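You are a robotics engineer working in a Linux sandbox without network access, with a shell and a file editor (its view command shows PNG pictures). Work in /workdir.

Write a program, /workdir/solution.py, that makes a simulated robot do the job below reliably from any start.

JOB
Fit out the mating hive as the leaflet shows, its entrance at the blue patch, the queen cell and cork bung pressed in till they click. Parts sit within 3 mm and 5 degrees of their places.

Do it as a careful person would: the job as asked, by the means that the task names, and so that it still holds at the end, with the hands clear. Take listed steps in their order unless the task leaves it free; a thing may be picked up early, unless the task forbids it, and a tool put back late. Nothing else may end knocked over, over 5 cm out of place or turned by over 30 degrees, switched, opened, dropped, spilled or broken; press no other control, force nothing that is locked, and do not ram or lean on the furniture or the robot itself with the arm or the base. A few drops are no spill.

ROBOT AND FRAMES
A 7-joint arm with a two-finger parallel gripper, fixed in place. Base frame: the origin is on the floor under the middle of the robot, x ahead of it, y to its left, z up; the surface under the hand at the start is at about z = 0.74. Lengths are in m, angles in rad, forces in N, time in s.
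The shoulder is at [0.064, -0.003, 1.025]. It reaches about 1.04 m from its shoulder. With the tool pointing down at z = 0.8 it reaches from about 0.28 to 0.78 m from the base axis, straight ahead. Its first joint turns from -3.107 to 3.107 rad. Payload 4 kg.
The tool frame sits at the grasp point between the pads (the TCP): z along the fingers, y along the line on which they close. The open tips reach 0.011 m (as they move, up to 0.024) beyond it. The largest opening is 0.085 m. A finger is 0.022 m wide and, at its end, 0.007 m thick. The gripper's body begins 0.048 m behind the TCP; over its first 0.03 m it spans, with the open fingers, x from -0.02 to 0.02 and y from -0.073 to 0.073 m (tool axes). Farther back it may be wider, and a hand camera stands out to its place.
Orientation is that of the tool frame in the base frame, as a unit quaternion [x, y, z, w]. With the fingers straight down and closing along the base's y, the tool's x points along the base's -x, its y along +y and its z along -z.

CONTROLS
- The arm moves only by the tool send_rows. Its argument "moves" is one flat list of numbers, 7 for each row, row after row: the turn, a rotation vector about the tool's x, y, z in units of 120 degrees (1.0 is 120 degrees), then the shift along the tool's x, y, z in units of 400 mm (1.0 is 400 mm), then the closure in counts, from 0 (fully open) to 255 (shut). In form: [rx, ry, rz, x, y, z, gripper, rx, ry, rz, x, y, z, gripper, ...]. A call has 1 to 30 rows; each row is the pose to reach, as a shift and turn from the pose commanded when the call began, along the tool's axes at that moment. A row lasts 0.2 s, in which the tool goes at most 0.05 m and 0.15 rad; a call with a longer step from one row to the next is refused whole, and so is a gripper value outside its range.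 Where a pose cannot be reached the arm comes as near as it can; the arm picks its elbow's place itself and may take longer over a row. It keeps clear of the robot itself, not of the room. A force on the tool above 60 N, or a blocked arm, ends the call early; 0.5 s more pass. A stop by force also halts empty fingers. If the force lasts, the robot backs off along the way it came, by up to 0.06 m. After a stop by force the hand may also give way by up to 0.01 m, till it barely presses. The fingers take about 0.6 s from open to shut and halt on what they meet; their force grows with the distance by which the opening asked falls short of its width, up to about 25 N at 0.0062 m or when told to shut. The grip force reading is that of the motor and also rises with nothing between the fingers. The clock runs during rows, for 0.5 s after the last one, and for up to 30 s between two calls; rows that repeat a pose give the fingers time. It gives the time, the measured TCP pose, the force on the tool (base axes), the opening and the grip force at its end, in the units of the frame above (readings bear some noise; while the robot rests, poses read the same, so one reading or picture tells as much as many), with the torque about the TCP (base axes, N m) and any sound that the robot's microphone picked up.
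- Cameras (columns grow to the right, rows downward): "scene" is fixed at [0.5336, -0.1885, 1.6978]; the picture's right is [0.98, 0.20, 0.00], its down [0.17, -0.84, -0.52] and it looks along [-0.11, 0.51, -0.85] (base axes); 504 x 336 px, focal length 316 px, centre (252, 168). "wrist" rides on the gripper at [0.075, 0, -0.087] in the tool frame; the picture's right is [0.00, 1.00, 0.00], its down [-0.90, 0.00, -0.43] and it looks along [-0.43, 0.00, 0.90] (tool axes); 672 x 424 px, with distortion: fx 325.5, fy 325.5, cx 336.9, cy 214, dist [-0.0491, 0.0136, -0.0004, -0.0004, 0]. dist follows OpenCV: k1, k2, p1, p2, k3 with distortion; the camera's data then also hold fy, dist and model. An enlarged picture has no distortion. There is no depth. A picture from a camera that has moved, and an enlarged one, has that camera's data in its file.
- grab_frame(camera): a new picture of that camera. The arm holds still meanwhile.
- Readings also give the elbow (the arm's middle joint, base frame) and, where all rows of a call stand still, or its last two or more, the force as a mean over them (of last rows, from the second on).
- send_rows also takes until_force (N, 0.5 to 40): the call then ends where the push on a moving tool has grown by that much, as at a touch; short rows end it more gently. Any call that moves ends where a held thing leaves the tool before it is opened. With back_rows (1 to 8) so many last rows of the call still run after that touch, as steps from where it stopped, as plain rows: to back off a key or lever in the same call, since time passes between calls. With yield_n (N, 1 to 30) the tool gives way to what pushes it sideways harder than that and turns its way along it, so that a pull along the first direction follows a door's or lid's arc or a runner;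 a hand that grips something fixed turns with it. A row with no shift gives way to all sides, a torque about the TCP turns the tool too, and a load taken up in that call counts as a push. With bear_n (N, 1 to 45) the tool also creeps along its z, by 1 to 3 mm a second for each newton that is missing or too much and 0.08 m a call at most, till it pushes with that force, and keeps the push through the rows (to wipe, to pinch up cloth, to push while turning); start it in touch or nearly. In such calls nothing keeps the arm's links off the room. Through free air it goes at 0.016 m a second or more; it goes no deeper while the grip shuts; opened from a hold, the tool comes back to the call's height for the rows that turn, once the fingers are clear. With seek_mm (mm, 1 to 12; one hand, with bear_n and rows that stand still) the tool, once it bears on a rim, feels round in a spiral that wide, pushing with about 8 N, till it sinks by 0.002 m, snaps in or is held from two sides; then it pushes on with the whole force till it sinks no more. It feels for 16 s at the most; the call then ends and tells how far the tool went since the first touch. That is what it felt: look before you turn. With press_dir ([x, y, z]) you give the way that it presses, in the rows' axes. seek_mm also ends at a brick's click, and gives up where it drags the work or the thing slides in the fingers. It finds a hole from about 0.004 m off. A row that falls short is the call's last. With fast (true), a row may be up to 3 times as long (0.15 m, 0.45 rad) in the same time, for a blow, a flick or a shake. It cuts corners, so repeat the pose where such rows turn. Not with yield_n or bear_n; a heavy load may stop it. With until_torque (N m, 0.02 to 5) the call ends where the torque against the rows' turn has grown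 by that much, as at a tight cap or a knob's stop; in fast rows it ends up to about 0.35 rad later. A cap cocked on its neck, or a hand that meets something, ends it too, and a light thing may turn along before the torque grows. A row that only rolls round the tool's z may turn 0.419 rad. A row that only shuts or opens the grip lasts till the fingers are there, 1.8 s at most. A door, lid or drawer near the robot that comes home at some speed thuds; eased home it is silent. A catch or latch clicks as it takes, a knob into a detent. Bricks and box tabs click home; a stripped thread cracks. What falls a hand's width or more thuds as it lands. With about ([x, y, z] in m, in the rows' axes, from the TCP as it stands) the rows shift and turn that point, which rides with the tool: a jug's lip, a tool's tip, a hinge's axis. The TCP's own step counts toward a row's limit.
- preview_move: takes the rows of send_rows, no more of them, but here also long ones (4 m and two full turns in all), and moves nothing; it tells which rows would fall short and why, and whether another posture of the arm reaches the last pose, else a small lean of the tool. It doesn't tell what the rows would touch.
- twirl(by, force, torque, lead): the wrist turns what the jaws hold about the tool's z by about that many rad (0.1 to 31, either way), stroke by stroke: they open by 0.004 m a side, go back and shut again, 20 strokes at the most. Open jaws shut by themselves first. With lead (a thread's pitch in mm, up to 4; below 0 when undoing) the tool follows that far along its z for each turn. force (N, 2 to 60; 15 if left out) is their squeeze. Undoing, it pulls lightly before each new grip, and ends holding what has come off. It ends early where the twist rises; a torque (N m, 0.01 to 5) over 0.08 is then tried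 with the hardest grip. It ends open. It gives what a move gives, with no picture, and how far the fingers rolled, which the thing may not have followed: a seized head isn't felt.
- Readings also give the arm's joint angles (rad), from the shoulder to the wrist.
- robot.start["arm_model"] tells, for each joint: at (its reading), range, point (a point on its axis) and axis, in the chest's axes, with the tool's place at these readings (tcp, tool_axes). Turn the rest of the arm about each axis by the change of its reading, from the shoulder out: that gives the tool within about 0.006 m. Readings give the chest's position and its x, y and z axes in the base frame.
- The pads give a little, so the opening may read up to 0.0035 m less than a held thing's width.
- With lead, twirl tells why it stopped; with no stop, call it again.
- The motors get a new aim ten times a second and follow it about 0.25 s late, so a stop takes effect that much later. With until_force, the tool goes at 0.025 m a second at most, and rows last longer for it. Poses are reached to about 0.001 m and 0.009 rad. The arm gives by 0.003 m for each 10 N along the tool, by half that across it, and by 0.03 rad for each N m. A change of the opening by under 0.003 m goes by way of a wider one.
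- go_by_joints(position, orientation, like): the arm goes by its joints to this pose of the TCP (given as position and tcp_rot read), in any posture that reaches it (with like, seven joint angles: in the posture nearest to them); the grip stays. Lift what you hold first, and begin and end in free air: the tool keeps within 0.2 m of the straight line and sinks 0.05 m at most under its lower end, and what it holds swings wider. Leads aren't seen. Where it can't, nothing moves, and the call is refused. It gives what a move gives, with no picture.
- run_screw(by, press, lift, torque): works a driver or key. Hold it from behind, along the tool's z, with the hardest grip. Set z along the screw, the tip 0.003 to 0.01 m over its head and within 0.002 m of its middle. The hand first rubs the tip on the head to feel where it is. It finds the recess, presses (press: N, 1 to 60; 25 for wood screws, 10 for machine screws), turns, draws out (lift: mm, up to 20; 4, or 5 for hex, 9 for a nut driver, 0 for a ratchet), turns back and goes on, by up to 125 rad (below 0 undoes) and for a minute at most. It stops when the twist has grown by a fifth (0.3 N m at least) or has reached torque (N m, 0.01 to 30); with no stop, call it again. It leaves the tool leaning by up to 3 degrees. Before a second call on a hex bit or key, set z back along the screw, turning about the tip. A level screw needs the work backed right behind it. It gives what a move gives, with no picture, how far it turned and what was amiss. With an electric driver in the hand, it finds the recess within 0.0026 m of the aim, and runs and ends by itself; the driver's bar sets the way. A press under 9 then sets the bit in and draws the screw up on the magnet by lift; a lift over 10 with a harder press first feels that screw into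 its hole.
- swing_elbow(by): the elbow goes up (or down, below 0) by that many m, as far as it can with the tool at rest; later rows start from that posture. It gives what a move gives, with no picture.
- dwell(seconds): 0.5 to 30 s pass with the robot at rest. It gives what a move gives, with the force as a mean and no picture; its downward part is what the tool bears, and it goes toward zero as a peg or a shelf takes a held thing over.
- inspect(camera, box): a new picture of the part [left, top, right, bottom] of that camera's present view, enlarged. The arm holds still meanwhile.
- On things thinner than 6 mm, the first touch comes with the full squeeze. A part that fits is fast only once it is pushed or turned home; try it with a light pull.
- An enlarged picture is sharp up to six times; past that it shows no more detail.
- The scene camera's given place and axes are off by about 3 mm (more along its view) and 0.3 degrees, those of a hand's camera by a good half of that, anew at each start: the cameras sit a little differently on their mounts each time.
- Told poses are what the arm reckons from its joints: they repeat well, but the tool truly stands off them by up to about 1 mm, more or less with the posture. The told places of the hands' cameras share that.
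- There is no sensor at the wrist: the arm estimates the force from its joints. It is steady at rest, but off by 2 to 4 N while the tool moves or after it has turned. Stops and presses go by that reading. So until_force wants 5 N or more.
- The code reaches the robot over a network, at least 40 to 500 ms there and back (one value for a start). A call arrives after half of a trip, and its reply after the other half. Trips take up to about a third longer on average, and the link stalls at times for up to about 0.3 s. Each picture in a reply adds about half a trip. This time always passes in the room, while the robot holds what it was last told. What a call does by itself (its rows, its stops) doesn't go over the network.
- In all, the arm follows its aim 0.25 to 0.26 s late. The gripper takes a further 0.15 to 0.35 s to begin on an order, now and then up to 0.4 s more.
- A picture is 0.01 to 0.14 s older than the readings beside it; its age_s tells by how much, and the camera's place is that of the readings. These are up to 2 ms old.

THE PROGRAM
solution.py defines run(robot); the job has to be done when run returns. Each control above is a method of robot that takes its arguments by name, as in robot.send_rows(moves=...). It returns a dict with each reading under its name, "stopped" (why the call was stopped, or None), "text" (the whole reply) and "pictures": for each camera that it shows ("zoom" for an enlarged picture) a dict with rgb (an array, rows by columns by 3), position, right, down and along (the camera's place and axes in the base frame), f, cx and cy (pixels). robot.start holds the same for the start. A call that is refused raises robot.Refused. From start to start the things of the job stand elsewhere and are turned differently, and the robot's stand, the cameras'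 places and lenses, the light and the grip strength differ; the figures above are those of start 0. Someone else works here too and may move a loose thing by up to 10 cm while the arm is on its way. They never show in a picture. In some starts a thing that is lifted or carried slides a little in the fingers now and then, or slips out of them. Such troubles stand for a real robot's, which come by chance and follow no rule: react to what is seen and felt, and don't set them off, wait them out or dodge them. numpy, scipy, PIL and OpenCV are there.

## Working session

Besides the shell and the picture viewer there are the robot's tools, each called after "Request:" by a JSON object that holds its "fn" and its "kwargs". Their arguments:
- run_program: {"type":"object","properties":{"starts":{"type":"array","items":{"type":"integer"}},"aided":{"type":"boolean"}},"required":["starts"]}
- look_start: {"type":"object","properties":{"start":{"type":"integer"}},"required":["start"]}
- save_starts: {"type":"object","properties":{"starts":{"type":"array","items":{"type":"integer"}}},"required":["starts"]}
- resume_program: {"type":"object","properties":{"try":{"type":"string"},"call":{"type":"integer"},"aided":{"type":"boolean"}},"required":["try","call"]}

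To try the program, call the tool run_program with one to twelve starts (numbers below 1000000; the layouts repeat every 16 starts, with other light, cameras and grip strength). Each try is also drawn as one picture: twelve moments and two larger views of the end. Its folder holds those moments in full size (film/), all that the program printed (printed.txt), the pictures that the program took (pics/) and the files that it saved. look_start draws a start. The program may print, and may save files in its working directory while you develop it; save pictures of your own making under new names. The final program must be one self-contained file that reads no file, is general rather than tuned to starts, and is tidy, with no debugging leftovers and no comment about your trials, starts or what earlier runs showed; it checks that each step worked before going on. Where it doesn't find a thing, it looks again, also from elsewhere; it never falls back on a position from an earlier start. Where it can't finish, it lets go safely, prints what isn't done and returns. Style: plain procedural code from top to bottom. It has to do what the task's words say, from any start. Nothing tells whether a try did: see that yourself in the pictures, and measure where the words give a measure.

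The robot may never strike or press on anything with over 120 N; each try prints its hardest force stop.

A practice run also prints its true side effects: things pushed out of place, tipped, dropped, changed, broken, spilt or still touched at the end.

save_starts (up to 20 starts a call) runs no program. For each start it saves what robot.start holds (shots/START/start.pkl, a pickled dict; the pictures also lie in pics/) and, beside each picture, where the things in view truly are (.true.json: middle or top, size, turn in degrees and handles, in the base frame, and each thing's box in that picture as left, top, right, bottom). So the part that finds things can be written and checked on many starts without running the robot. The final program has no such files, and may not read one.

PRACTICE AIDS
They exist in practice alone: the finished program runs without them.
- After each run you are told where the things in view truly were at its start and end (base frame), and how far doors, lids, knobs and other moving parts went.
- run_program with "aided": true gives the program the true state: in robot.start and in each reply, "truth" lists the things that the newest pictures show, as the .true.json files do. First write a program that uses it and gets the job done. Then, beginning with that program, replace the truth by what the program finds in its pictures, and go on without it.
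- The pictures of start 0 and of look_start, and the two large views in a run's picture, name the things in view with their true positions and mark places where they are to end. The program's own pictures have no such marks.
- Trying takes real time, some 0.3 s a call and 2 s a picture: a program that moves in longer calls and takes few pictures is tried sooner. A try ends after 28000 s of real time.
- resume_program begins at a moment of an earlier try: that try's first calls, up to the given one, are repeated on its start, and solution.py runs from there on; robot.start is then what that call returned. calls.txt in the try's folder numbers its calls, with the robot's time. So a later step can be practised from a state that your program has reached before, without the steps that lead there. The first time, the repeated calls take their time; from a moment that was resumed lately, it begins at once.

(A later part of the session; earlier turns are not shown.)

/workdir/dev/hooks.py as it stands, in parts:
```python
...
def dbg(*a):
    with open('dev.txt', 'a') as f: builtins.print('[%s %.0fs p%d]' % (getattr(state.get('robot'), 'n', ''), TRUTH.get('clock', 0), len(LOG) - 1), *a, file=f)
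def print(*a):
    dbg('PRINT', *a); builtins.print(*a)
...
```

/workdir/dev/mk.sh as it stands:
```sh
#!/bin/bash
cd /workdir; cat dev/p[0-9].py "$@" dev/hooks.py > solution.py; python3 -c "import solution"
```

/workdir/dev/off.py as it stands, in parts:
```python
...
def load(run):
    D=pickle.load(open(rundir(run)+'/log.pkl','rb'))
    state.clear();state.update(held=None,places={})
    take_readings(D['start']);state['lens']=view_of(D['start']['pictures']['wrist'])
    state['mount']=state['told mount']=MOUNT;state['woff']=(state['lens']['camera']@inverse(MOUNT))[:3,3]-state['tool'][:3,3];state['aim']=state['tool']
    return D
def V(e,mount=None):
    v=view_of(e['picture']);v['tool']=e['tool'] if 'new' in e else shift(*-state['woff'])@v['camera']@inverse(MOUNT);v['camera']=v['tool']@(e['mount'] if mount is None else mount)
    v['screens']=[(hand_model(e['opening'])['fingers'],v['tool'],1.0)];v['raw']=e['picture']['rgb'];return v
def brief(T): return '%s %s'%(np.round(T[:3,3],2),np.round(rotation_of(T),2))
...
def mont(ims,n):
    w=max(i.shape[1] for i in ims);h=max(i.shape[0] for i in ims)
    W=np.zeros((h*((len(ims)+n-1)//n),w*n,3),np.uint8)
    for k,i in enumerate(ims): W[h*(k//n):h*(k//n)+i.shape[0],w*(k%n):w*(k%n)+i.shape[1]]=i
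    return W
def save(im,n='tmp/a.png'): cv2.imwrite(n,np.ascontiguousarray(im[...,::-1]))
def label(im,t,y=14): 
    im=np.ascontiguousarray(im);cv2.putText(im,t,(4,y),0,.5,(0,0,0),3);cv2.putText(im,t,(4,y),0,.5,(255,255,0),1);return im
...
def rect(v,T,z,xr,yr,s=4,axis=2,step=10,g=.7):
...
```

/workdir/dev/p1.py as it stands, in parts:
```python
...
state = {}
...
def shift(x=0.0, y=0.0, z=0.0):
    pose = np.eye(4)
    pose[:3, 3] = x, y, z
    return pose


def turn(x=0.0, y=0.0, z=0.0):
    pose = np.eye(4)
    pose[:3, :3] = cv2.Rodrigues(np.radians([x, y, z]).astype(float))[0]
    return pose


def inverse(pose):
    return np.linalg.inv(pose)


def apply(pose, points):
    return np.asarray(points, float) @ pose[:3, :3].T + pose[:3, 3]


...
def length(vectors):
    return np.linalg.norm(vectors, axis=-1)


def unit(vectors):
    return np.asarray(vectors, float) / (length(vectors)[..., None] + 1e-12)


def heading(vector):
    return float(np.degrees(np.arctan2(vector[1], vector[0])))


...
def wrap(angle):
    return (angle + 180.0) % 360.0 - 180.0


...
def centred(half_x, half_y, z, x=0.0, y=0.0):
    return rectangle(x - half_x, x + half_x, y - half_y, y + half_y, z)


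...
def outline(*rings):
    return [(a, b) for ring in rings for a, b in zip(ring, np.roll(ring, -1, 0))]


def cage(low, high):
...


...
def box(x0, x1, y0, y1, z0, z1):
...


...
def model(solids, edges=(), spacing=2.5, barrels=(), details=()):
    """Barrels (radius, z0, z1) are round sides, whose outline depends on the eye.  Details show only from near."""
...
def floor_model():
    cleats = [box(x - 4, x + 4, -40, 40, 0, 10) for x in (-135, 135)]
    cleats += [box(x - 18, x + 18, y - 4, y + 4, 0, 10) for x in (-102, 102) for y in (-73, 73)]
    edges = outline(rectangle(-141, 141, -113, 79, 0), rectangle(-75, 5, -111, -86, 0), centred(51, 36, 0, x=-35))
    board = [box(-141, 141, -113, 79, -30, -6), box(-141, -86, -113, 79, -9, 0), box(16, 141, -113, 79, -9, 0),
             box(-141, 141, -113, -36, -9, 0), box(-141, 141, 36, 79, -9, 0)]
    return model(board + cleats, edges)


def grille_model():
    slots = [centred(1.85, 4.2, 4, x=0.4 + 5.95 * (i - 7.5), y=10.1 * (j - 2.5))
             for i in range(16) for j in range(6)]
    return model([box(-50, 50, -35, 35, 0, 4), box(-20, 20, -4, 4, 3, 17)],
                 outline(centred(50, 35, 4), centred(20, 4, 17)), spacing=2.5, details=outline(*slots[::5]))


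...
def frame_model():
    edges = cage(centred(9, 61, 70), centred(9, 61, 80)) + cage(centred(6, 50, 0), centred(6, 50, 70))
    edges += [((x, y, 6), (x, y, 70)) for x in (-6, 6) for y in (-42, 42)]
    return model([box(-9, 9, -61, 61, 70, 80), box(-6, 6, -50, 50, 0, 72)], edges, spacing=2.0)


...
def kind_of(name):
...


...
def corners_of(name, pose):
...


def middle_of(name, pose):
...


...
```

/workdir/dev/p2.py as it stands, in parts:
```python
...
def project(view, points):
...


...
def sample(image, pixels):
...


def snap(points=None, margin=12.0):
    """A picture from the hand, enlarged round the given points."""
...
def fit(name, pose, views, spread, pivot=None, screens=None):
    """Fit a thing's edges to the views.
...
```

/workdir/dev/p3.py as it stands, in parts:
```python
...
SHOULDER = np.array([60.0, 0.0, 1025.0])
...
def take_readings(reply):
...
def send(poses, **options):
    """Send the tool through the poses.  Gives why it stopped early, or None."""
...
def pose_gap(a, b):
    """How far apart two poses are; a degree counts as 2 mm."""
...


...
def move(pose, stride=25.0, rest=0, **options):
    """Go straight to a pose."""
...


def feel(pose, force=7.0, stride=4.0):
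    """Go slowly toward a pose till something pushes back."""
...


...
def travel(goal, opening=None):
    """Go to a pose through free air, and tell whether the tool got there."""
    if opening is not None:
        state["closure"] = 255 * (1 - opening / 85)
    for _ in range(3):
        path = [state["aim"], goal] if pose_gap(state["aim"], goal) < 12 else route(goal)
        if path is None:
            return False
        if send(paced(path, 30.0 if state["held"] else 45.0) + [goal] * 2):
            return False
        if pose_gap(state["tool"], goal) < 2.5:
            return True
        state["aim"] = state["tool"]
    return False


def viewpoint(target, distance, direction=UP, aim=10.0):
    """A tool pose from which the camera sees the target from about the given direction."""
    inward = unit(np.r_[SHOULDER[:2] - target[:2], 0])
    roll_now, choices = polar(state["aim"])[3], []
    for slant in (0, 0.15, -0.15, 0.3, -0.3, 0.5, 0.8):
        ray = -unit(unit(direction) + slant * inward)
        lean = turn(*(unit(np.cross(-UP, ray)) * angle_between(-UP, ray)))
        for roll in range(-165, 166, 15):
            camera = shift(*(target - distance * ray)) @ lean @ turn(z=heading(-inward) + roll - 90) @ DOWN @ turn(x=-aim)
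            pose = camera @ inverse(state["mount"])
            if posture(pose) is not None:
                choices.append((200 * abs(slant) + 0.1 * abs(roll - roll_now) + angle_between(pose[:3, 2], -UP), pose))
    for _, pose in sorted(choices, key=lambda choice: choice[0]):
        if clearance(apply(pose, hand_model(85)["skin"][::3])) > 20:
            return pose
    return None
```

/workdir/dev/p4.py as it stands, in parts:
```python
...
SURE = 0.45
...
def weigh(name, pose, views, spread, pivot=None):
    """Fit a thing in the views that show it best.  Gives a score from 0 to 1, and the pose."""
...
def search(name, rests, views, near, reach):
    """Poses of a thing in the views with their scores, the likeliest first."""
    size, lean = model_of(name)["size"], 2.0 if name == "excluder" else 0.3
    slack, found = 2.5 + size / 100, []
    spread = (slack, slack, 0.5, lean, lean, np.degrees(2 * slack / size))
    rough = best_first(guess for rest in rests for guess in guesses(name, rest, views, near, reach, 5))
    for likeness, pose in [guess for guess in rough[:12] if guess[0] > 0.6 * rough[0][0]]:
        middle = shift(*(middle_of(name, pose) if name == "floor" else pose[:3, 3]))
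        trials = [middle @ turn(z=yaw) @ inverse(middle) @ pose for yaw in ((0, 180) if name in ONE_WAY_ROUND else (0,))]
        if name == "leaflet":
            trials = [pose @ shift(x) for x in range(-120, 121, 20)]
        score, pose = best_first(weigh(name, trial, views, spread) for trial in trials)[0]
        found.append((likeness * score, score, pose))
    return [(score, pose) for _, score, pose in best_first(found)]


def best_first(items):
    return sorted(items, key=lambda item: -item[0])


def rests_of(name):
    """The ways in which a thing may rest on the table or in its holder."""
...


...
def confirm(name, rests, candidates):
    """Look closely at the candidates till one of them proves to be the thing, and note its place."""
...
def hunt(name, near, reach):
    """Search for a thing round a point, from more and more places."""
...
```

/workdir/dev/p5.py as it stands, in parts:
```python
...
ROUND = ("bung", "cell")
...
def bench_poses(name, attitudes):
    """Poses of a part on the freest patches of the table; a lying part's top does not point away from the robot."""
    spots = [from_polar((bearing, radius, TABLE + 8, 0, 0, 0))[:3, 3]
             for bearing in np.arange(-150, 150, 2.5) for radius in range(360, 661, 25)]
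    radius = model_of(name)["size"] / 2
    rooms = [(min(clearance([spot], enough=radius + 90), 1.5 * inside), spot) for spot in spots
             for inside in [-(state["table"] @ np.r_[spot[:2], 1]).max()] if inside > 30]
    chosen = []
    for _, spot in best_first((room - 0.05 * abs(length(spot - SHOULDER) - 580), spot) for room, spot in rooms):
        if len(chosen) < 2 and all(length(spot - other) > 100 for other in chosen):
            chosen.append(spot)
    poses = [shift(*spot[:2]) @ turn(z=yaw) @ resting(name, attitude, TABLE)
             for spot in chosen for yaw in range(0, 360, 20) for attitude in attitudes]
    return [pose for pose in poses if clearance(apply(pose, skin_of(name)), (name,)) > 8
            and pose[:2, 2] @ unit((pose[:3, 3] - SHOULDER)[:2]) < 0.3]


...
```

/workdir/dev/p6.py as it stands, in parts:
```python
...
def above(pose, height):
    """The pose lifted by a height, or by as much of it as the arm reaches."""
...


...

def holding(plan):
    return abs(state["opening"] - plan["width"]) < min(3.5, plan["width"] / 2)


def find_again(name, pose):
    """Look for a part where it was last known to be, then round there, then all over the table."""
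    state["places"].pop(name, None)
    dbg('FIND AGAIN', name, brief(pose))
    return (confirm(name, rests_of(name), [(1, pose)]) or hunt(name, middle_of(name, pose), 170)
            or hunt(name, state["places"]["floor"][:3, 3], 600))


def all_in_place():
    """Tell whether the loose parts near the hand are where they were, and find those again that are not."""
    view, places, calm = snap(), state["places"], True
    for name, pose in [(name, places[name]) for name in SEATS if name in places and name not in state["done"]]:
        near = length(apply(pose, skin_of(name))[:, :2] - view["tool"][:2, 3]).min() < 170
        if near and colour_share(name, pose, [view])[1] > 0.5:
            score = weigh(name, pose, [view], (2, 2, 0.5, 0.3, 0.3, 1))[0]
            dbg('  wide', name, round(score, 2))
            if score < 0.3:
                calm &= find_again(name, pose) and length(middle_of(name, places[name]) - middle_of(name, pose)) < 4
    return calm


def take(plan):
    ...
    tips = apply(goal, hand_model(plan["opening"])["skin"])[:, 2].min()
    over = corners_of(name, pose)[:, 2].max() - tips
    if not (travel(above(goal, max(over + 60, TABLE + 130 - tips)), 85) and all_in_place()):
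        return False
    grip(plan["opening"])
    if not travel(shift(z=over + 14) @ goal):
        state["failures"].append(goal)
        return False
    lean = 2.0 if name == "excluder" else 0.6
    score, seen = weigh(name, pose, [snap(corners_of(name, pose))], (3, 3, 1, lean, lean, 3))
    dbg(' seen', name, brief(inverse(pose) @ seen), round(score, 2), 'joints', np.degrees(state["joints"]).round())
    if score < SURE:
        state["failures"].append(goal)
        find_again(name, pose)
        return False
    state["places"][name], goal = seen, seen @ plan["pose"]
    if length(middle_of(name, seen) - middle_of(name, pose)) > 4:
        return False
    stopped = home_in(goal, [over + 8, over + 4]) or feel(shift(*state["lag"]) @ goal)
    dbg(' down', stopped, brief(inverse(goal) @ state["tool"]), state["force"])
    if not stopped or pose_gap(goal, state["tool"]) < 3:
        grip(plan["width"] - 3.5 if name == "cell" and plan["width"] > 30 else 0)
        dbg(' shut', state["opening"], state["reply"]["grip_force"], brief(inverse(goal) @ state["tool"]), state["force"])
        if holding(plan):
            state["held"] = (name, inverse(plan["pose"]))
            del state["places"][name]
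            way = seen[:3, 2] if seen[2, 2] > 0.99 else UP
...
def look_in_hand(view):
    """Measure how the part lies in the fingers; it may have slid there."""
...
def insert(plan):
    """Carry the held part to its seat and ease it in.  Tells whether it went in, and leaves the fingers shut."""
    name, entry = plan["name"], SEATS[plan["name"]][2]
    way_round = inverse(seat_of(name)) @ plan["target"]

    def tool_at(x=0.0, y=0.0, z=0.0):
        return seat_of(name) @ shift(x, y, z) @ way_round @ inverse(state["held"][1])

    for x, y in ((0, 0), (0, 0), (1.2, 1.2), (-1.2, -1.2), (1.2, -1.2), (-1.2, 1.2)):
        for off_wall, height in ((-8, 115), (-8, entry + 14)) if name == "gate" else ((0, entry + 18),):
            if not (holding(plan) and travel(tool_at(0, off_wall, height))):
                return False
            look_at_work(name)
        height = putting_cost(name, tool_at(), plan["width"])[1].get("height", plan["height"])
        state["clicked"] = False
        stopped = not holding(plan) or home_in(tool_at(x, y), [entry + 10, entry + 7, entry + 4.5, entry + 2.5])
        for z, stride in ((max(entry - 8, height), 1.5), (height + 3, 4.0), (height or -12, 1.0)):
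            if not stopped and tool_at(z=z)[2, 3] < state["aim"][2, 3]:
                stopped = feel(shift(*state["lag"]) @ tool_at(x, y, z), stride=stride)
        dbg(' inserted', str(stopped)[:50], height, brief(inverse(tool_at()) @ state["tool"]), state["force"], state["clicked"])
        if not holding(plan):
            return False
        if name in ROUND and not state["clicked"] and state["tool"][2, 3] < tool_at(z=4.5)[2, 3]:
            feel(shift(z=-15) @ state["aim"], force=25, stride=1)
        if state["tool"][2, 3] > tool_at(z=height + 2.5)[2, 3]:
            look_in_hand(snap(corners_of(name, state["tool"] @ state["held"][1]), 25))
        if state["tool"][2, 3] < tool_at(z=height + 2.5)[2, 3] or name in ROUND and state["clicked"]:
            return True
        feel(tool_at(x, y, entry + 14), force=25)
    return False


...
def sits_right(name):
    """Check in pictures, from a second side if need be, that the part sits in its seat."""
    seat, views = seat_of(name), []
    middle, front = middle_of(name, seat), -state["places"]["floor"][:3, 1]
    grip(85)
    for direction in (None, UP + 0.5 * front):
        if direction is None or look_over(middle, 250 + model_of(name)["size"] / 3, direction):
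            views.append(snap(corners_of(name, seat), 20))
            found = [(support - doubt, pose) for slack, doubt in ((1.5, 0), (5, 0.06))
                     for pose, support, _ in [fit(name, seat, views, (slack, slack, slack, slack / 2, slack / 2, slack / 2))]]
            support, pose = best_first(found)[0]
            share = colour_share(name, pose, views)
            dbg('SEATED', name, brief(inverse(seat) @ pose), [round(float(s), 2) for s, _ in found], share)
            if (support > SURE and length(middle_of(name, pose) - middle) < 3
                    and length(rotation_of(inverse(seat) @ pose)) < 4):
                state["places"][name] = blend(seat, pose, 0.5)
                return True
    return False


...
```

View /workdir/tmp/a.png

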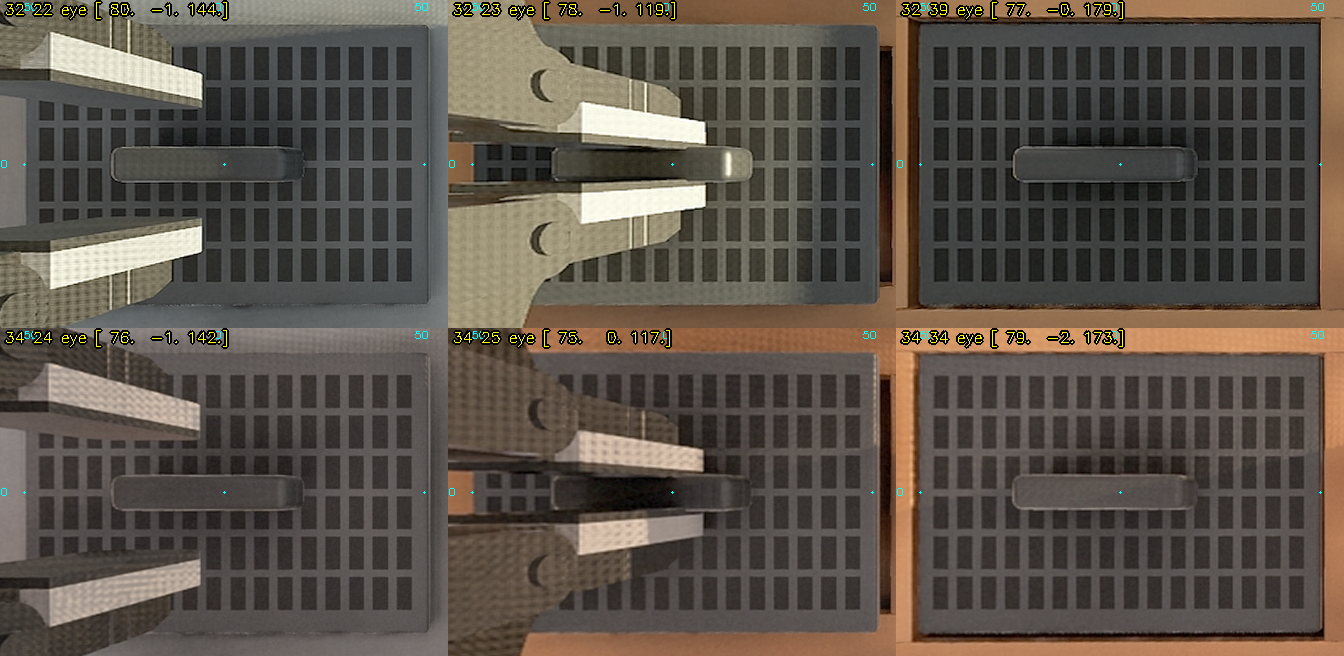

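```bash
cd /workdir; export OMP_NUM_THREADS=1 OPENBLAS_NUM_THREADS=1; cat > tmp/t.py <<'E'
exec(open('/workdir/dev/off.py').read())
from scipy.signal import find_peaks
for run,ids in (('014_start32',(22,23,37,38,39)),('014_start34',(24,25,34)),('012_start27',(5,6,7,8,10))):
    D=load(run);L=D['log']
    for i in ids:
        e=L[i];v=V(e);f=max([f for f in e['fits'] if f['name']=='grille'],key=lambda f:f['support'])
        p=f['pose']
        if apply(inverse(p),v['camera'][:3,3])[0]<0: p=p@turn(z=180)
        ty=[t['yaw'] for t in e['truth'] if t['name']=='floor grille']
        xs=np.arange(-56,56,.05)
        def prof(ys):
            P=np.array([[(x,y,4) for x in xs] for y in ys]);im=sample(v['rgb'],project(v,apply(p,P))[0]).mean(0)
            g=gaussian_filter1d(length(np.gradient(im,axis=0)),2);return xs[find_peaks(g,height=.12,distance=10,prominence=.08)[0]]
        a=prof([-26,-25,-24,-16,-15,-14,14,15,16,24,25,26]);b=prof([-2.5,-2,2,2.5])
        print(run,i,'flip',round(wrap(heading(p[:3,0])-ty[0])),'eye',apply(inverse(p),v['camera'][:3,3]).round(),b[b<-41],a[a>41])
E
python3 tmp/t.py
```

```text
014_start32 22 flip -180 eye [ 80.  -1. 144.] [-54.15 -49.55 -46.3  -42.6 ] [43.  46.8 50.5 51.  52.  52.7 53.9]
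014_start32 23 flip 180 eye [ 78.  -1. 119.] [-49.8 -46.5 -42.3] [43.15 46.9  50.   51.15 51.8  52.85 54.95]
014_start32 37 flip -180 eye [ 78.   0. 144.] [-51.75 -49.65 -46.4  -42.45] [43.   46.8  50.45 50.95 51.45 52.35 53.8  55.65]
014_start32 38 flip -180 eye [ 77.  -1. 119.] [-49.95 -46.15 -42.45] [42.   43.1  46.9  50.1  51.05 51.75 52.9  54.95]
014_start32 39 flip -180 eye [ 77.  -0. 179.] [-53.35 -50.3  -46.75 -42.9 ] [42.25 46.05 49.25 50.   53.25]
014_start34 24 flip -180 eye [ 76.  -1. 142.] [-49.8  -46.25 -42.55] [43.1  46.8  50.45 51.   51.55 52.45 53.85]
014_start34 25 flip 180 eye [ 75.   0. 117.] [-52.75 -49.9  -46.3  -42.65] [41.05 43.2  46.9  50.2  50.8  51.9  53.1  54.65]
014_start34 34 flip 180 eye [ 79.  -2. 173.] [-52.85 -51.9  -50.15 -46.6  -43.05] [42.15 43.75 45.85 49.45 50.45 51.05 53.3  54.15 54.95]
012_start27 5 flip 180 eye [ 75.   0. 154.] [-53.9  -52.3  -50.25 -46.75 -43.15] [42.3  46.05 49.7  50.25 50.75 51.45 53.6  54.95]
012_start27 6 flip 180 eye [ 74.   1. 134.] [-52.   -50.3  -46.95 -43.3 ] [42.3  46.05 49.65 50.25 50.8  51.55 52.9  53.6  54.8 ]
012_start27 7 flip 180 eye [ 73.   0. 113.] [-54.2 -50.  -46.7 -43. ] [42.25 46.05 50.25 50.9  52.05 55.45]
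012_start27 8 flip 180 eye [ 73.   1. 113.] [-50.1  -46.9  -43.15 -41.1 ] [42.25 46.05 49.75 50.35 50.9  52.85]
012_start27 10 flip -180 eye [ 74.   0. 166.] [-52.25 -50.45 -46.9  -43.05] [42.4  46.1  49.65 50.6  51.35 54.65]
```

```bash
cd /workdir; export OMP_NUM_THREADS=1 OPENBLAS_NUM_THREADS=1; cat > tmp/t.py <<'E'
exec(open('/workdir/dev/off.py').read())
ims=[]
for run,ids in (('014_start32',(3,23,24,39)),('014_start34',(3,25,26,34))):
    D=load(run);L=D['log']
    for i in ids:
        e=L[i];v=V(e,D['mount']);p=L[max(i+1,20)]['places']['floor']@shift(-35)
        ims.append(label(rect(v,p,0,(-58,58),(-42,42),s=4,step=51),'%s %d eye %s'%(run[-2:],i,apply(inverse(p),v['camera'][:3,3]).round()),330))
save(mont(ims,4))
E
python3 tmp/t.py
```

```text
(no output)
```

View /workdir/tmp/a.png

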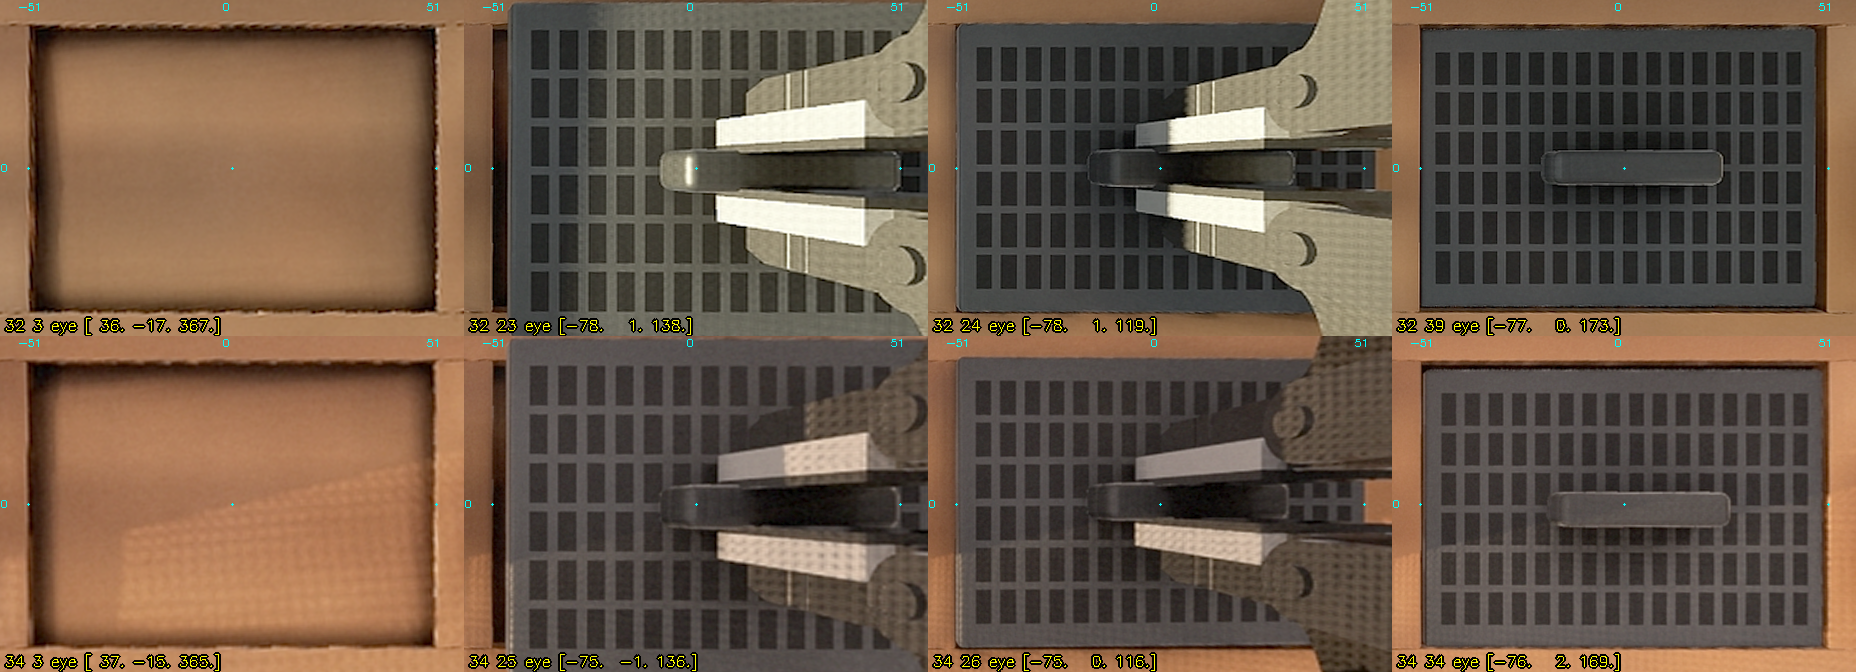

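```bash
cd /workdir; python3 - <<'E'
def sub(f,a,b):
    s=open(f).read();assert s.count(a)==1,(f,a,s.count(a));open(f,'w').write(s.replace(a,b))
sub('dev/p1.py','''    slots = [centred(1.85, 4.2, 4, x=0.4 + 5.95 * (i - 7.5), y=10.1 * (j - 2.5))
             for i in range(16) for j in range(6)]
    return model([box(-50, 50, -35, 35, 0, 4), box(-20, 20, -4, 4, 3, 17)],
                 outline(centred(50, 35, 4), centred(20, 4, 17)), spacing=2.5, details=outline(*slots[::5]))
''','''    slots = [centred(1.87, 4.2, 4, x=5.95 * (i - 7.5), y=10.1 * (j - 2.5)) for i in range(16) for j in range(6)]
    return model([box(-50, 50, -35, 35, 0, 4), box(-20, 20, -4, 4, 3, 17)],
                 outline(centred(50, 35, 4)) + outline(centred(18, 4, 16))[::2], details=outline(*slots[::5]))
''')
sub('dev/p1.py','centred(51, 36, 0, x=-35))','centred(50.8, 35.8, 0, x=-35))')
sub('dev/p1.py','''    edges = cage(centred(9, 61, 70), centred(9, 61, 80)) + cage(centred(6, 50, 0), centred(6, 50, 70))
''','''    edges = outline(centred(9, 61, 79.5)) + outline(centred(9, 57, 70))[1::2] + cage(centred(6, 50, 0), centred(6, 50, 70))
''')
sub('dev/p3.py','''        if pose_gap(state["tool"], goal) < 2.5:
            return True
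''','''        if abs(np.degrees(state["joints"][2])) > 25 and abs(np.degrees(state["joints"][6])) < 135:
            take_readings(state["robot"].swing_elbow(by=0.4))
            dbg('  elbow', np.degrees(state["joints"]).round(), brief(inverse(goal) @ state["tool"]))
        if pose_gap(state["tool"], goal) < 2:
            return True
''')
sub('dev/p3.py','range(-165, 166, 15)','range(-120, 121, 15)')
sub('dev/p4.py','''        found.append((likeness * score, score, pose))
''','''        if all(length(middle_of(name, pose) - middle_of(name, place)) > 15 for twin, place in state["places"].items()
               if twin != name and kind_of(twin) == kind_of(name)):
            found.append((likeness * score, score, pose))
''')
sub('dev/p4.py','''def best_first(items):''','''def relocate(name, pose, view, reach):
    """Where a view shows a thing that was at a pose and may have been moved since, with a score."""
    lean = 2.0 if name == "excluder" else 0.6
    found = [weigh(name, pose, [view], (3, 3, 1, lean, lean, 3))]
    if found[0][0] < 0.8:
        found += [(score - 0.08, place) for score, place in search(name, [pose], [view], middle_of(name, pose), reach)
                  if length(middle_of(name, place) - middle_of(name, found[0][1])) > 3]
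    return best_first(found)[0]


def best_first(items):''')
sub('dev/p5.py','''and pose[:2, 2] @ unit((pose[:3, 3] - SHOULDER)[:2]) < 0.3]''','''and -0.5 < pose[:2, 2] @ unit((pose[:3, 3] - SHOULDER)[:2]) < 0.2]''')
sub('dev/p5.py',"a lying part's top does not point away from the robot","a lying part lies across the arm's reach")
sub('dev/p6.py','''    """Look for a part where it was last known to be, then round there, then all over the table."""
    state["places"].pop(name, None)
    dbg('FIND AGAIN', name, brief(pose))
    return (confirm(name, rests_of(name), [(1, pose)]) or hunt(name, middle_of(name, pose), 170)
            or hunt(name, state["places"]["floor"][:3, 3], 600))
''','''    """Look for a part round where it was last known to be, then all over the table."""
    dbg('FIND AGAIN', name, brief(pose))
    return hunt(name, middle_of(name, pose), 170) or hunt(name, state["places"]["floor"][:3, 3], 600)
''')
sub('dev/p6.py','''            score = weigh(name, pose, [view], (2, 2, 0.5, 0.3, 0.3, 1))[0]
            dbg('  wide', name, round(score, 2))
            if score < 0.3:
''','''            score, seen = relocate(name, pose, view, 120)
            dbg('  wide', name, round(score, 2), round(length(middle_of(name, seen) - middle_of(name, pose)), 1))
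            if score < 0.3 or length(middle_of(name, seen) - middle_of(name, pose)) > 6:
''')
sub('dev/p6.py','''    lean = 2.0 if name == "excluder" else 0.6
    score, seen = weigh(name, pose, [snap(corners_of(name, pose))], (3, 3, 1, lean, lean, 3))
''','''    score, seen = relocate(name, pose, snap(corners_of(name, pose), 20), 60)
''')
sub('dev/p6.py','''    if score < SURE:
        state["failures"].append(goal)
        find_again(name, pose)
        return False
    state["places"][name], goal = seen, seen @ plan["pose"]
    if length(middle_of(name, seen) - middle_of(name, pose)) > 4:
        return False
''','''    if score < SURE or length(middle_of(name, seen) - middle_of(name, pose)) > 5:
        move(above(goal, over + 100))
        if find_again(name, pose) and length(middle_of(name, state["places"][name]) - middle_of(name, pose)) < 4:
            state["failures"].append(goal)
        return False
    state["places"][name], goal = seen, seen @ plan["pose"]
''')
sub('dev/p6.py','''        if name in ROUND and not state["clicked"] and state["tool"][2, 3] < tool_at(z=4.5)[2, 3]:
            feel(shift(z=-15) @ state["aim"], force=25, stride=1)
        if state["tool"][2, 3] > tool_at(z=height + 2.5)[2, 3]:
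            look_in_hand(snap(corners_of(name, state["tool"] @ state["held"][1]), 25))
        if state["tool"][2, 3] < tool_at(z=height + 2.5)[2, 3] or name in ROUND and state["clicked"]:
            return True
''','''        if not is_in(height):
            look_in_hand(snap(corners_of(name, state["tool"] @ state["held"][1]), 25))
        if not is_in(height):
            feel_round()
            dbg(' felt round', brief(inverse(tool_at()) @ state["tool"]), state["force"], state["clicked"])
        if is_in(height):
            return holding(plan)
''')
sub('dev/p6.py','''    for x, y in ((0, 0), (0, 0), (1.2, 1.2), (-1.2, -1.2), (1.2, -1.2), (-1.2, 1.2)):
''','''    def is_in(height):
        return state["tool"][2, 3] < tool_at(z=height + 2.5)[2, 3] or name in ROUND and state["clicked"]

    for x, y in ((0, 0), (0, 0), (1.2, 0), (-1.2, 0), (0, 1.2), (0, -1.2)):
''')
sub('dev/p6.py','''def holding(plan):''','''def feel_round():
    """Bear lightly on a rim and feel round till the held part sinks in."""
    send([state["aim"]] * 2, bear_n=8, seek_mm=3, press_dir=(-state["aim"][2, :3]).tolist())
    state["aim"] = state["tool"]


def holding(plan):''')
sub('dev/p6.py','''            found = [(support - doubt, pose) for slack, doubt in ((1.5, 0), (5, 0.06))
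                     for pose, support, _ in [fit(name, seat, views, (slack, slack, slack, slack / 2, slack / 2, slack / 2))]]
''','''            spread = np.array([1, 1, 1, 0.5, 0.1 if kind_of(name) == "frame" else 0.5, 0.5])
            found = [(support - doubt, pose) for slack, doubt in ((1.5, 0), (5, 0.06))
                     for pose, support, _ in [fit(name, seat, views, slack * spread)]]
''')
E
dev/mk.sh
```

```text
(no output)
```

Request:
{"fn": "run_program", "kwargs": {"starts": [33,35,36,37,38,39,42,47], "aided": true}}

```text
start 33: the program did not end by itself; ended at 127 s after 60 calls; force stops 0; side effects: none; picture: runs/015_start33/film.png
truly, at the start (base frame, m): hive body middle [0.271, 0.647, 0.79], turned -44.0 degrees; floor grille middle [0.238, 0.383, 0.748], turned -49.0 degrees; feeder tub middle [0.47, 0.197, 0.786], turned -53.0 degrees; comb frame middle [0.615, 0.311, 0.788], turned -45.0 degrees; fondant block middle [0.395, 0.269, 0.78], turned -50.0 degrees; comb frame middle [0.644, 0.283, 0.788], turned -45.0 degrees; comb frame middle [0.672, 0.254, 0.788], turned -45.0 degrees; comb frame middle [0.7, 0.226, 0.788], turned -45.0 degrees; entrance gate middle [0.304, 0.297, 0.771], turned -45.0 degrees; comb frame middle [0.728, 0.198, 0.788], turned -45.0 degrees; crown board middle [0.632, 0.07, 0.753], turned -47.0 degrees; hive roof middle [0.113, 0.562, 0.769], turned -45.0 degrees; queen excluder middle [0.762, 0.164, 0.796], turned -45.0 degrees; queen cell middle [0.308, 0.355, 0.759], turned 67.0 degrees; cork bung middle [0.39, 0.349, 0.75], turned 159.0 degrees
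truly, at the end (base frame, m): hive body middle [0.271, 0.647, 0.79], turned -44.0 degrees; floor grille middle [0.238, 0.383, 0.748], turned -49.0 degrees; feeder tub middle [0.47, 0.197, 0.786], turned -53.0 degrees; comb frame middle [0.615, 0.311, 0.788], turned -45.0 degrees; fondant block middle [0.395, 0.269, 0.78], turned -50.0 degrees; comb frame middle [0.644, 0.283, 0.788], turned -45.0 degrees; comb frame middle [0.672, 0.254, 0.788], turned -45.0 degrees; comb frame middle [0.7, 0.226, 0.788], turned -45.0 degrees; entrance gate middle [0.304, 0.297, 0.771], turned -45.0 degrees; comb frame middle [0.728, 0.198, 0.788], turned -45.0 degrees; crown board middle [0.632, 0.07, 0.753], turned -47.0 degrees; hive roof middle [0.113, 0.562, 0.769], turned -45.0 degrees; queen excluder middle [0.762, 0.164, 0.796], turned -45.0 degrees; queen cell middle [0.308, 0.355, 0.759], turned 67.0 degrees; cork bung middle [0.39, 0.349, 0.75], turned 159.0 degrees; leaflet middle [0.689, 0.563, 0.873], turned -52.0 degrees

start 35: the simulator could not run this start; take another

start 36: the simulator could not run this start; take another

start 37: the program did not end by itself; ended at 101 s after 62 calls; force stops 0; side effects: none; picture: runs/015_start37/film.png
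truly, at the start (base frame, m): hive body middle [0.604, 0.423, 0.79], turned 9.0 degrees; floor grille middle [0.282, 0.144, 0.748], turned -95.0 degrees; feeder tub middle [0.335, -0.135, 0.786], turned -99.0 degrees; comb frame middle [0.505, -0.165, 0.788], turned -90.0 degrees; fondant block middle [0.339, -0.032, 0.78], turned -76.0 degrees; comb frame middle [0.505, -0.205, 0.788], turned -90.0 degrees; comb frame middle [0.505, -0.245, 0.788], turned -90.0 degrees; comb frame middle [0.505, -0.285, 0.788], turned -90.0 degrees; entrance gate middle [0.275, 0.045, 0.771], turned -90.0 degrees; comb frame middle [0.505, -0.325, 0.788], turned -90.0 degrees; crown board middle [0.332, -0.335, 0.753], turned -81.0 degrees; hive roof middle [0.321, 0.369, 0.769], turned 83.0 degrees; queen excluder middle [0.505, -0.372, 0.796], turned -90.0 degrees; queen cell middle [0.36, 0.145, 0.762], turned 0.0 degrees; cork bung middle [0.358, 0.047, 0.75], turned -69.0 degrees; leaflet middle [0.759, 0.052, 0.873], turned -98.0 degrees
truly, at the end (base frame, m): hive body middle [0.604, 0.423, 0.79], turned 9.0 degrees; floor grille middle [0.282, 0.144, 0.748], turned -95.0 degrees; feeder tub middle [0.335, -0.135, 0.786], turned -99.0 degrees; comb frame middle [0.505, -0.165, 0.788], turned -90.0 degrees; fondant block middle [0.339, -0.032, 0.78], turned -76.0 degrees; comb frame middle [0.505, -0.205, 0.788], turned -90.0 degrees; comb frame middle [0.505, -0.245, 0.788], turned -90.0 degrees; comb frame middle [0.505, -0.285, 0.788], turned -90.0 degrees; entrance gate middle [0.275, 0.045, 0.771], turned -90.0 degrees; comb frame middle [0.505, -0.325, 0.788], turned -90.0 degrees; crown board middle [0.332, -0.335, 0.753], turned -81.0 degrees; hive roof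 middle [0.321, 0.369, 0.769], turned 83.0 degrees; queen excluder middle [0.505, -0.372, 0.796], turned -90.0 degrees; queen cell middle [0.36, 0.145, 0.762], turned 0.0 degrees; cork bung middle [0.358, 0.047, 0.75], turned -69.0 degrees

start 38: the program did not end by itself; ended at 123 s after 67 calls; force stops 0; side effects: none; picture: runs/015_start38/film.png
truly, at the start (base frame, m): hive body middle [0.218, 0.747, 0.79], turned -42.0 degrees; floor grille middle [0.156, 0.445, 0.748], turned 49.0 degrees; feeder tub middle [0.368, 0.283, 0.786], turned -45.0 degrees; comb frame middle [0.545, 0.382, 0.788], turned -45.0 degrees; fondant block middle [0.334, 0.345, 0.78], turned -53.0 degrees; comb frame middle [0.573, 0.353, 0.788], turned -45.0 degrees; comb frame middle [0.601, 0.325, 0.788], turned -45.0 degrees; comb frame middle [0.629, 0.297, 0.788], turned -45.0 degrees; entrance gate middle [0.233, 0.368, 0.771], turned -45.0 degrees; comb frame middle [0.658, 0.269, 0.788], turned -45.0 degrees; crown board middle [0.52, 0.165, 0.753], turned -51.0 degrees; hive roof middle [0.044, 0.652, 0.769], turned -47.0 degrees; queen excluder middle [0.691, 0.235, 0.796], turned -45.0 degrees; queen cell middle [0.223, 0.498, 0.762], turned 45.0 degrees; cork bung middle [0.317, 0.425, 0.75], turned -33.0 degrees
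truly, at the end (base frame, m): hive body middle [0.218, 0.747, 0.79], turned -42.0 degrees; floor grille middle [0.156, 0.445, 0.748], turned 49.0 degrees; feeder tub middle [0.368, 0.283, 0.786], turned -45.0 degrees; comb frame middle [0.545, 0.382, 0.788], turned -45.0 degrees; fondant block middle [0.334, 0.345, 0.78], turned -53.0 degrees; comb frame middle [0.573, 0.353, 0.788], turned -45.0 degrees; comb frame middle [0.601, 0.325, 0.788], turned -45.0 degrees; comb frame middle [0.629, 0.297, 0.788], turned -45.0 degrees; entrance gate middle [0.233, 0.368, 0.771], turned -45.0 degrees; comb frame middle [0.658, 0.269, 0.788], turned -45.0 degrees; crown board middle [0.52, 0.165, 0.753], turned -51.0 degrees; hive roof middle [0.044, 0.652, 0.769], turned -47.0 degrees; queen cell middle [0.223, 0.498, 0.762], turned 45.0 degrees; cork bung middle [0.317, 0.425, 0.75], turned -33.0 degrees; leaflet middle [0.555, 0.701, 0.873], turned -43.0 degrees

start 39: the program ran to its end; ended at 834 s after 371 calls; force stops 0; side effects: none; picture: runs/015_start39/film.png
truly, at the start (base frame, m): hive body middle [0.24, 0.836, 0.79], turned -116.0 degrees; floor grille middle [0.169, 0.387, 0.748], turned -29.0 degrees; feeder tub middle [0.359, 0.21, 0.786], turned -54.0 degrees; comb frame middle [0.545, 0.311, 0.788], turned -45.0 degrees; fondant block middle [0.309, 0.269, 0.78], turned -46.0 degrees; comb frame middle [0.573, 0.283, 0.788], turned -45.0 degrees; comb frame middle [0.601, 0.254, 0.788], turned -45.0 degrees; comb frame middle [0.629, 0.226, 0.788], turned -45.0 degrees; entrance gate middle [0.233, 0.297, 0.771], turned -45.0 degrees; comb frame middle [0.658, 0.198, 0.788], turned -45.0 degrees; crown board middle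 [0.527, 0.091, 0.753], turned -44.0 degrees; hive roof middle [0.046, 0.62, 0.769], turned -49.0 degrees; queen excluder middle [0.691, 0.164, 0.796], turned -45.0 degrees; queen cell middle [0.209, 0.462, 0.759], turned -158.0 degrees; cork bung middle [0.304, 0.34, 0.75], turned 46.0 degrees
truly, at the end (base frame, m): hive body middle [0.218, 0.817, 0.79], turned -136.0 degrees; floor grille middle [0.383, 0.474, 0.772], turned -45.0 degrees; feeder tub middle [0.359, 0.21, 0.786], turned -54.0 degrees; comb frame middle [0.545, 0.311, 0.788], turned -45.0 degrees; fondant block middle [0.309, 0.269, 0.78], turned -46.0 degrees; comb frame middle [0.573, 0.283, 0.788], turned -45.0 degrees; comb frame middle [0.601, 0.254, 0.788], turned -45.0 degrees; comb frame middle [0.629, 0.226, 0.788], turned -45.0 degrees; entrance gate middle [0.233, 0.297, 0.771], turned -45.0 degrees; comb frame middle [0.658, 0.198, 0.788], turned -45.0 degrees; crown board middle [0.527, 0.091, 0.753], turned -44.0 degrees; hive roof middle [0.046, 0.62, 0.769], turned -49.0 degrees; queen excluder middle [0.691, 0.164, 0.796], turned -45.0 degrees; queen cell middle [0.209, 0.462, 0.759], turned -158.0 degrees
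Not fitted: body, gate, excluder, tub, fondant, frame 1, frame 2, frame 3, frame 4, frame 5, crown, cell, bung, roof

start 42: the program did not end by itself; ended at 124 s after 61 calls; force stops 0; side effects: none; picture: runs/015_start42/film.png
truly, at the start (base frame, m): hive body middle [0.596, 0.391, 0.79], turned 86.0 degrees; floor grille middle [0.343, 0.141, 0.748], turned -101.0 degrees; feeder tub middle [0.354, -0.195, 0.786], turned -117.0 degrees; comb frame middle [0.555, -0.215, 0.788], turned -90.0 degrees; fondant block middle [0.387, -0.072, 0.78], turned -136.0 degrees; comb frame middle [0.555, -0.255, 0.788], turned -90.0 degrees; comb frame middle [0.555, -0.295, 0.788], turned -90.0 degrees; comb frame middle [0.555, -0.335, 0.788], turned -90.0 degrees; entrance gate middle [0.325, -0.005, 0.771], turned -90.0 degrees; comb frame middle [0.555, -0.375, 0.788], turned -90.0 degrees; crown board middle [0.374, -0.446, 0.753], turned -97.0 degrees; hive roof middle [0.379, 0.372, 0.769], turned 89.0 degrees; queen excluder middle [0.555, -0.422, 0.796], turned -90.0 degrees; queen cell middle [0.45, 0.133, 0.759], turned -10.0 degrees; cork bung middle [0.405, 0.023, 0.75], turned 4.0 degrees
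truly, at the end (base frame, m): hive body middle [0.596, 0.391, 0.79], turned 86.0 degrees; floor grille middle [0.343, 0.141, 0.748], turned -101.0 degrees; feeder tub middle [0.354, -0.195, 0.786], turned -117.0 degrees; comb frame middle [0.555, -0.215, 0.788], turned -90.0 degrees; fondant block middle [0.387, -0.072, 0.78], turned -136.0 degrees; comb frame middle [0.555, -0.255, 0.788], turned -90.0 degrees; comb frame middle [0.555, -0.295, 0.788], turned -90.0 degrees; comb frame middle [0.555, -0.335, 0.788], turned -90.0 degrees; entrance gate middle [0.325, -0.005, 0.771], turned -90.0 degrees; comb frame middle [0.555, -0.375, 0.788], turned -90.0 degrees; crown board middle [0.374, -0.446, 0.753], turned -97.0 degrees; hive roof middle [0.379, 0.372, 0.769], turned 89.0 degrees; queen excluder middle [0.555, -0.422, 0.796], turned -90.0 degrees; queen cell middle [0.45, 0.133, 0.759], turned -10.0 degrees; cork bung middle [0.405, 0.023, 0.75], turned 4.0 degrees

start 47: the simulator could not run this start; take another
```

```bash
cd /workdir; for s in 33 37 38 42; do ls runs/015_start$s; cat runs/015_start$s/printed.txt | tail -5; tail -2 runs/015_start$s/dev.txt | cut -c1-200; done; free -m; cat /sys/fs/cgroup/memory.max /sys/fs/cgroup/memory.peak /sys/fs/cgroup/memory.events 2>/dev/null; df -h /workdir /tmp; du -sh runs
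```

```text
calls.txt
dev.txt
film
film.png
pics
printed.txt
solution.py
[57 108s p18] confirm grille [(np.float64(0.57), '[237.8 382.4 739.1] [  0.    -0.11 130.47]'), (np.float64(0.43), '[230.1 391.4 739.4] [  0.06  -0.   -49.51]')]
[60 127s p19] confirm bung [(np.float64(0.8), '[390.2 348.9 740.1] [  -0.      0.   -125.98]'), (np.float64(0.54), '[389.8 349.3 760. ] [-160.46  -81.56    0.  ]')]
calls.txt
dev.txt
film
film.png
pics
printed.txt
solution.py
[59 96s p17] confirm gate [(np.float64(0.65), '[273.6  44.7 745. ] [ 0.23  0.23 90.11]'), (np.float64(0.5), '[273.6  56.5 745. ] [ 0.19  0.2  90.2 ]')]
[62 101s p18] confirm grille [(np.float64(0.63), '[281.6 143.7 739.4] [  0.06   0.04 -94.83]'), (np.float64(0.45), '[280.6 131.8 739.6] [ 0.   -0.   85.13]')]
calls.txt
dev.txt
film
film.png
pics
printed.txt
solution.py
[64 105s p20] confirm grille [(np.float64(0.61), '[155.8 445.6 739.5] [  -0.09    0.19 -131.36]'), (np.float64(0.47), '[148.  436.7 739.5] [  -0.06    0.14 -131.3 ]')]
[67 123s p21] confirm bung [(np.float64(0.72), '[317.1 425.6 740.1] [-0.   0.   0.2]'), (np.float64(0.57), '[316.9 425.  760. ] [-116.85 -136.92   -0.  ]')]
calls.txt
dev.txt
film
film.png
pics
printed.txt
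solution.py
[58 105s p17]   elbow [ -4.  -4. -45. 132.  13.  40. -54.] [ 0.1 -0.3 -0.3] [-0.08 -0.21  0.11]
[60 106s p18] confirm grille [(np.float64(0.54), '[342.7 141.4 739.3] [ 0.06 -0.01 78.85]'), (np.float64(0.44), '[346.1 158.9 739.7] [ 0.03 -0.02 78.9 ]')]
               total        used        free      shared  buff/cache   available
Mem:            3984         361        3532          13         310        3623
Swap:              0           0           0
Filesystem      Size  Used Avail Use% Mounted on
/dev/vda        252G  2.6G   79G   4% /
/dev/vda        252G  2.6G   79G   4% /
1.2G	runs
```

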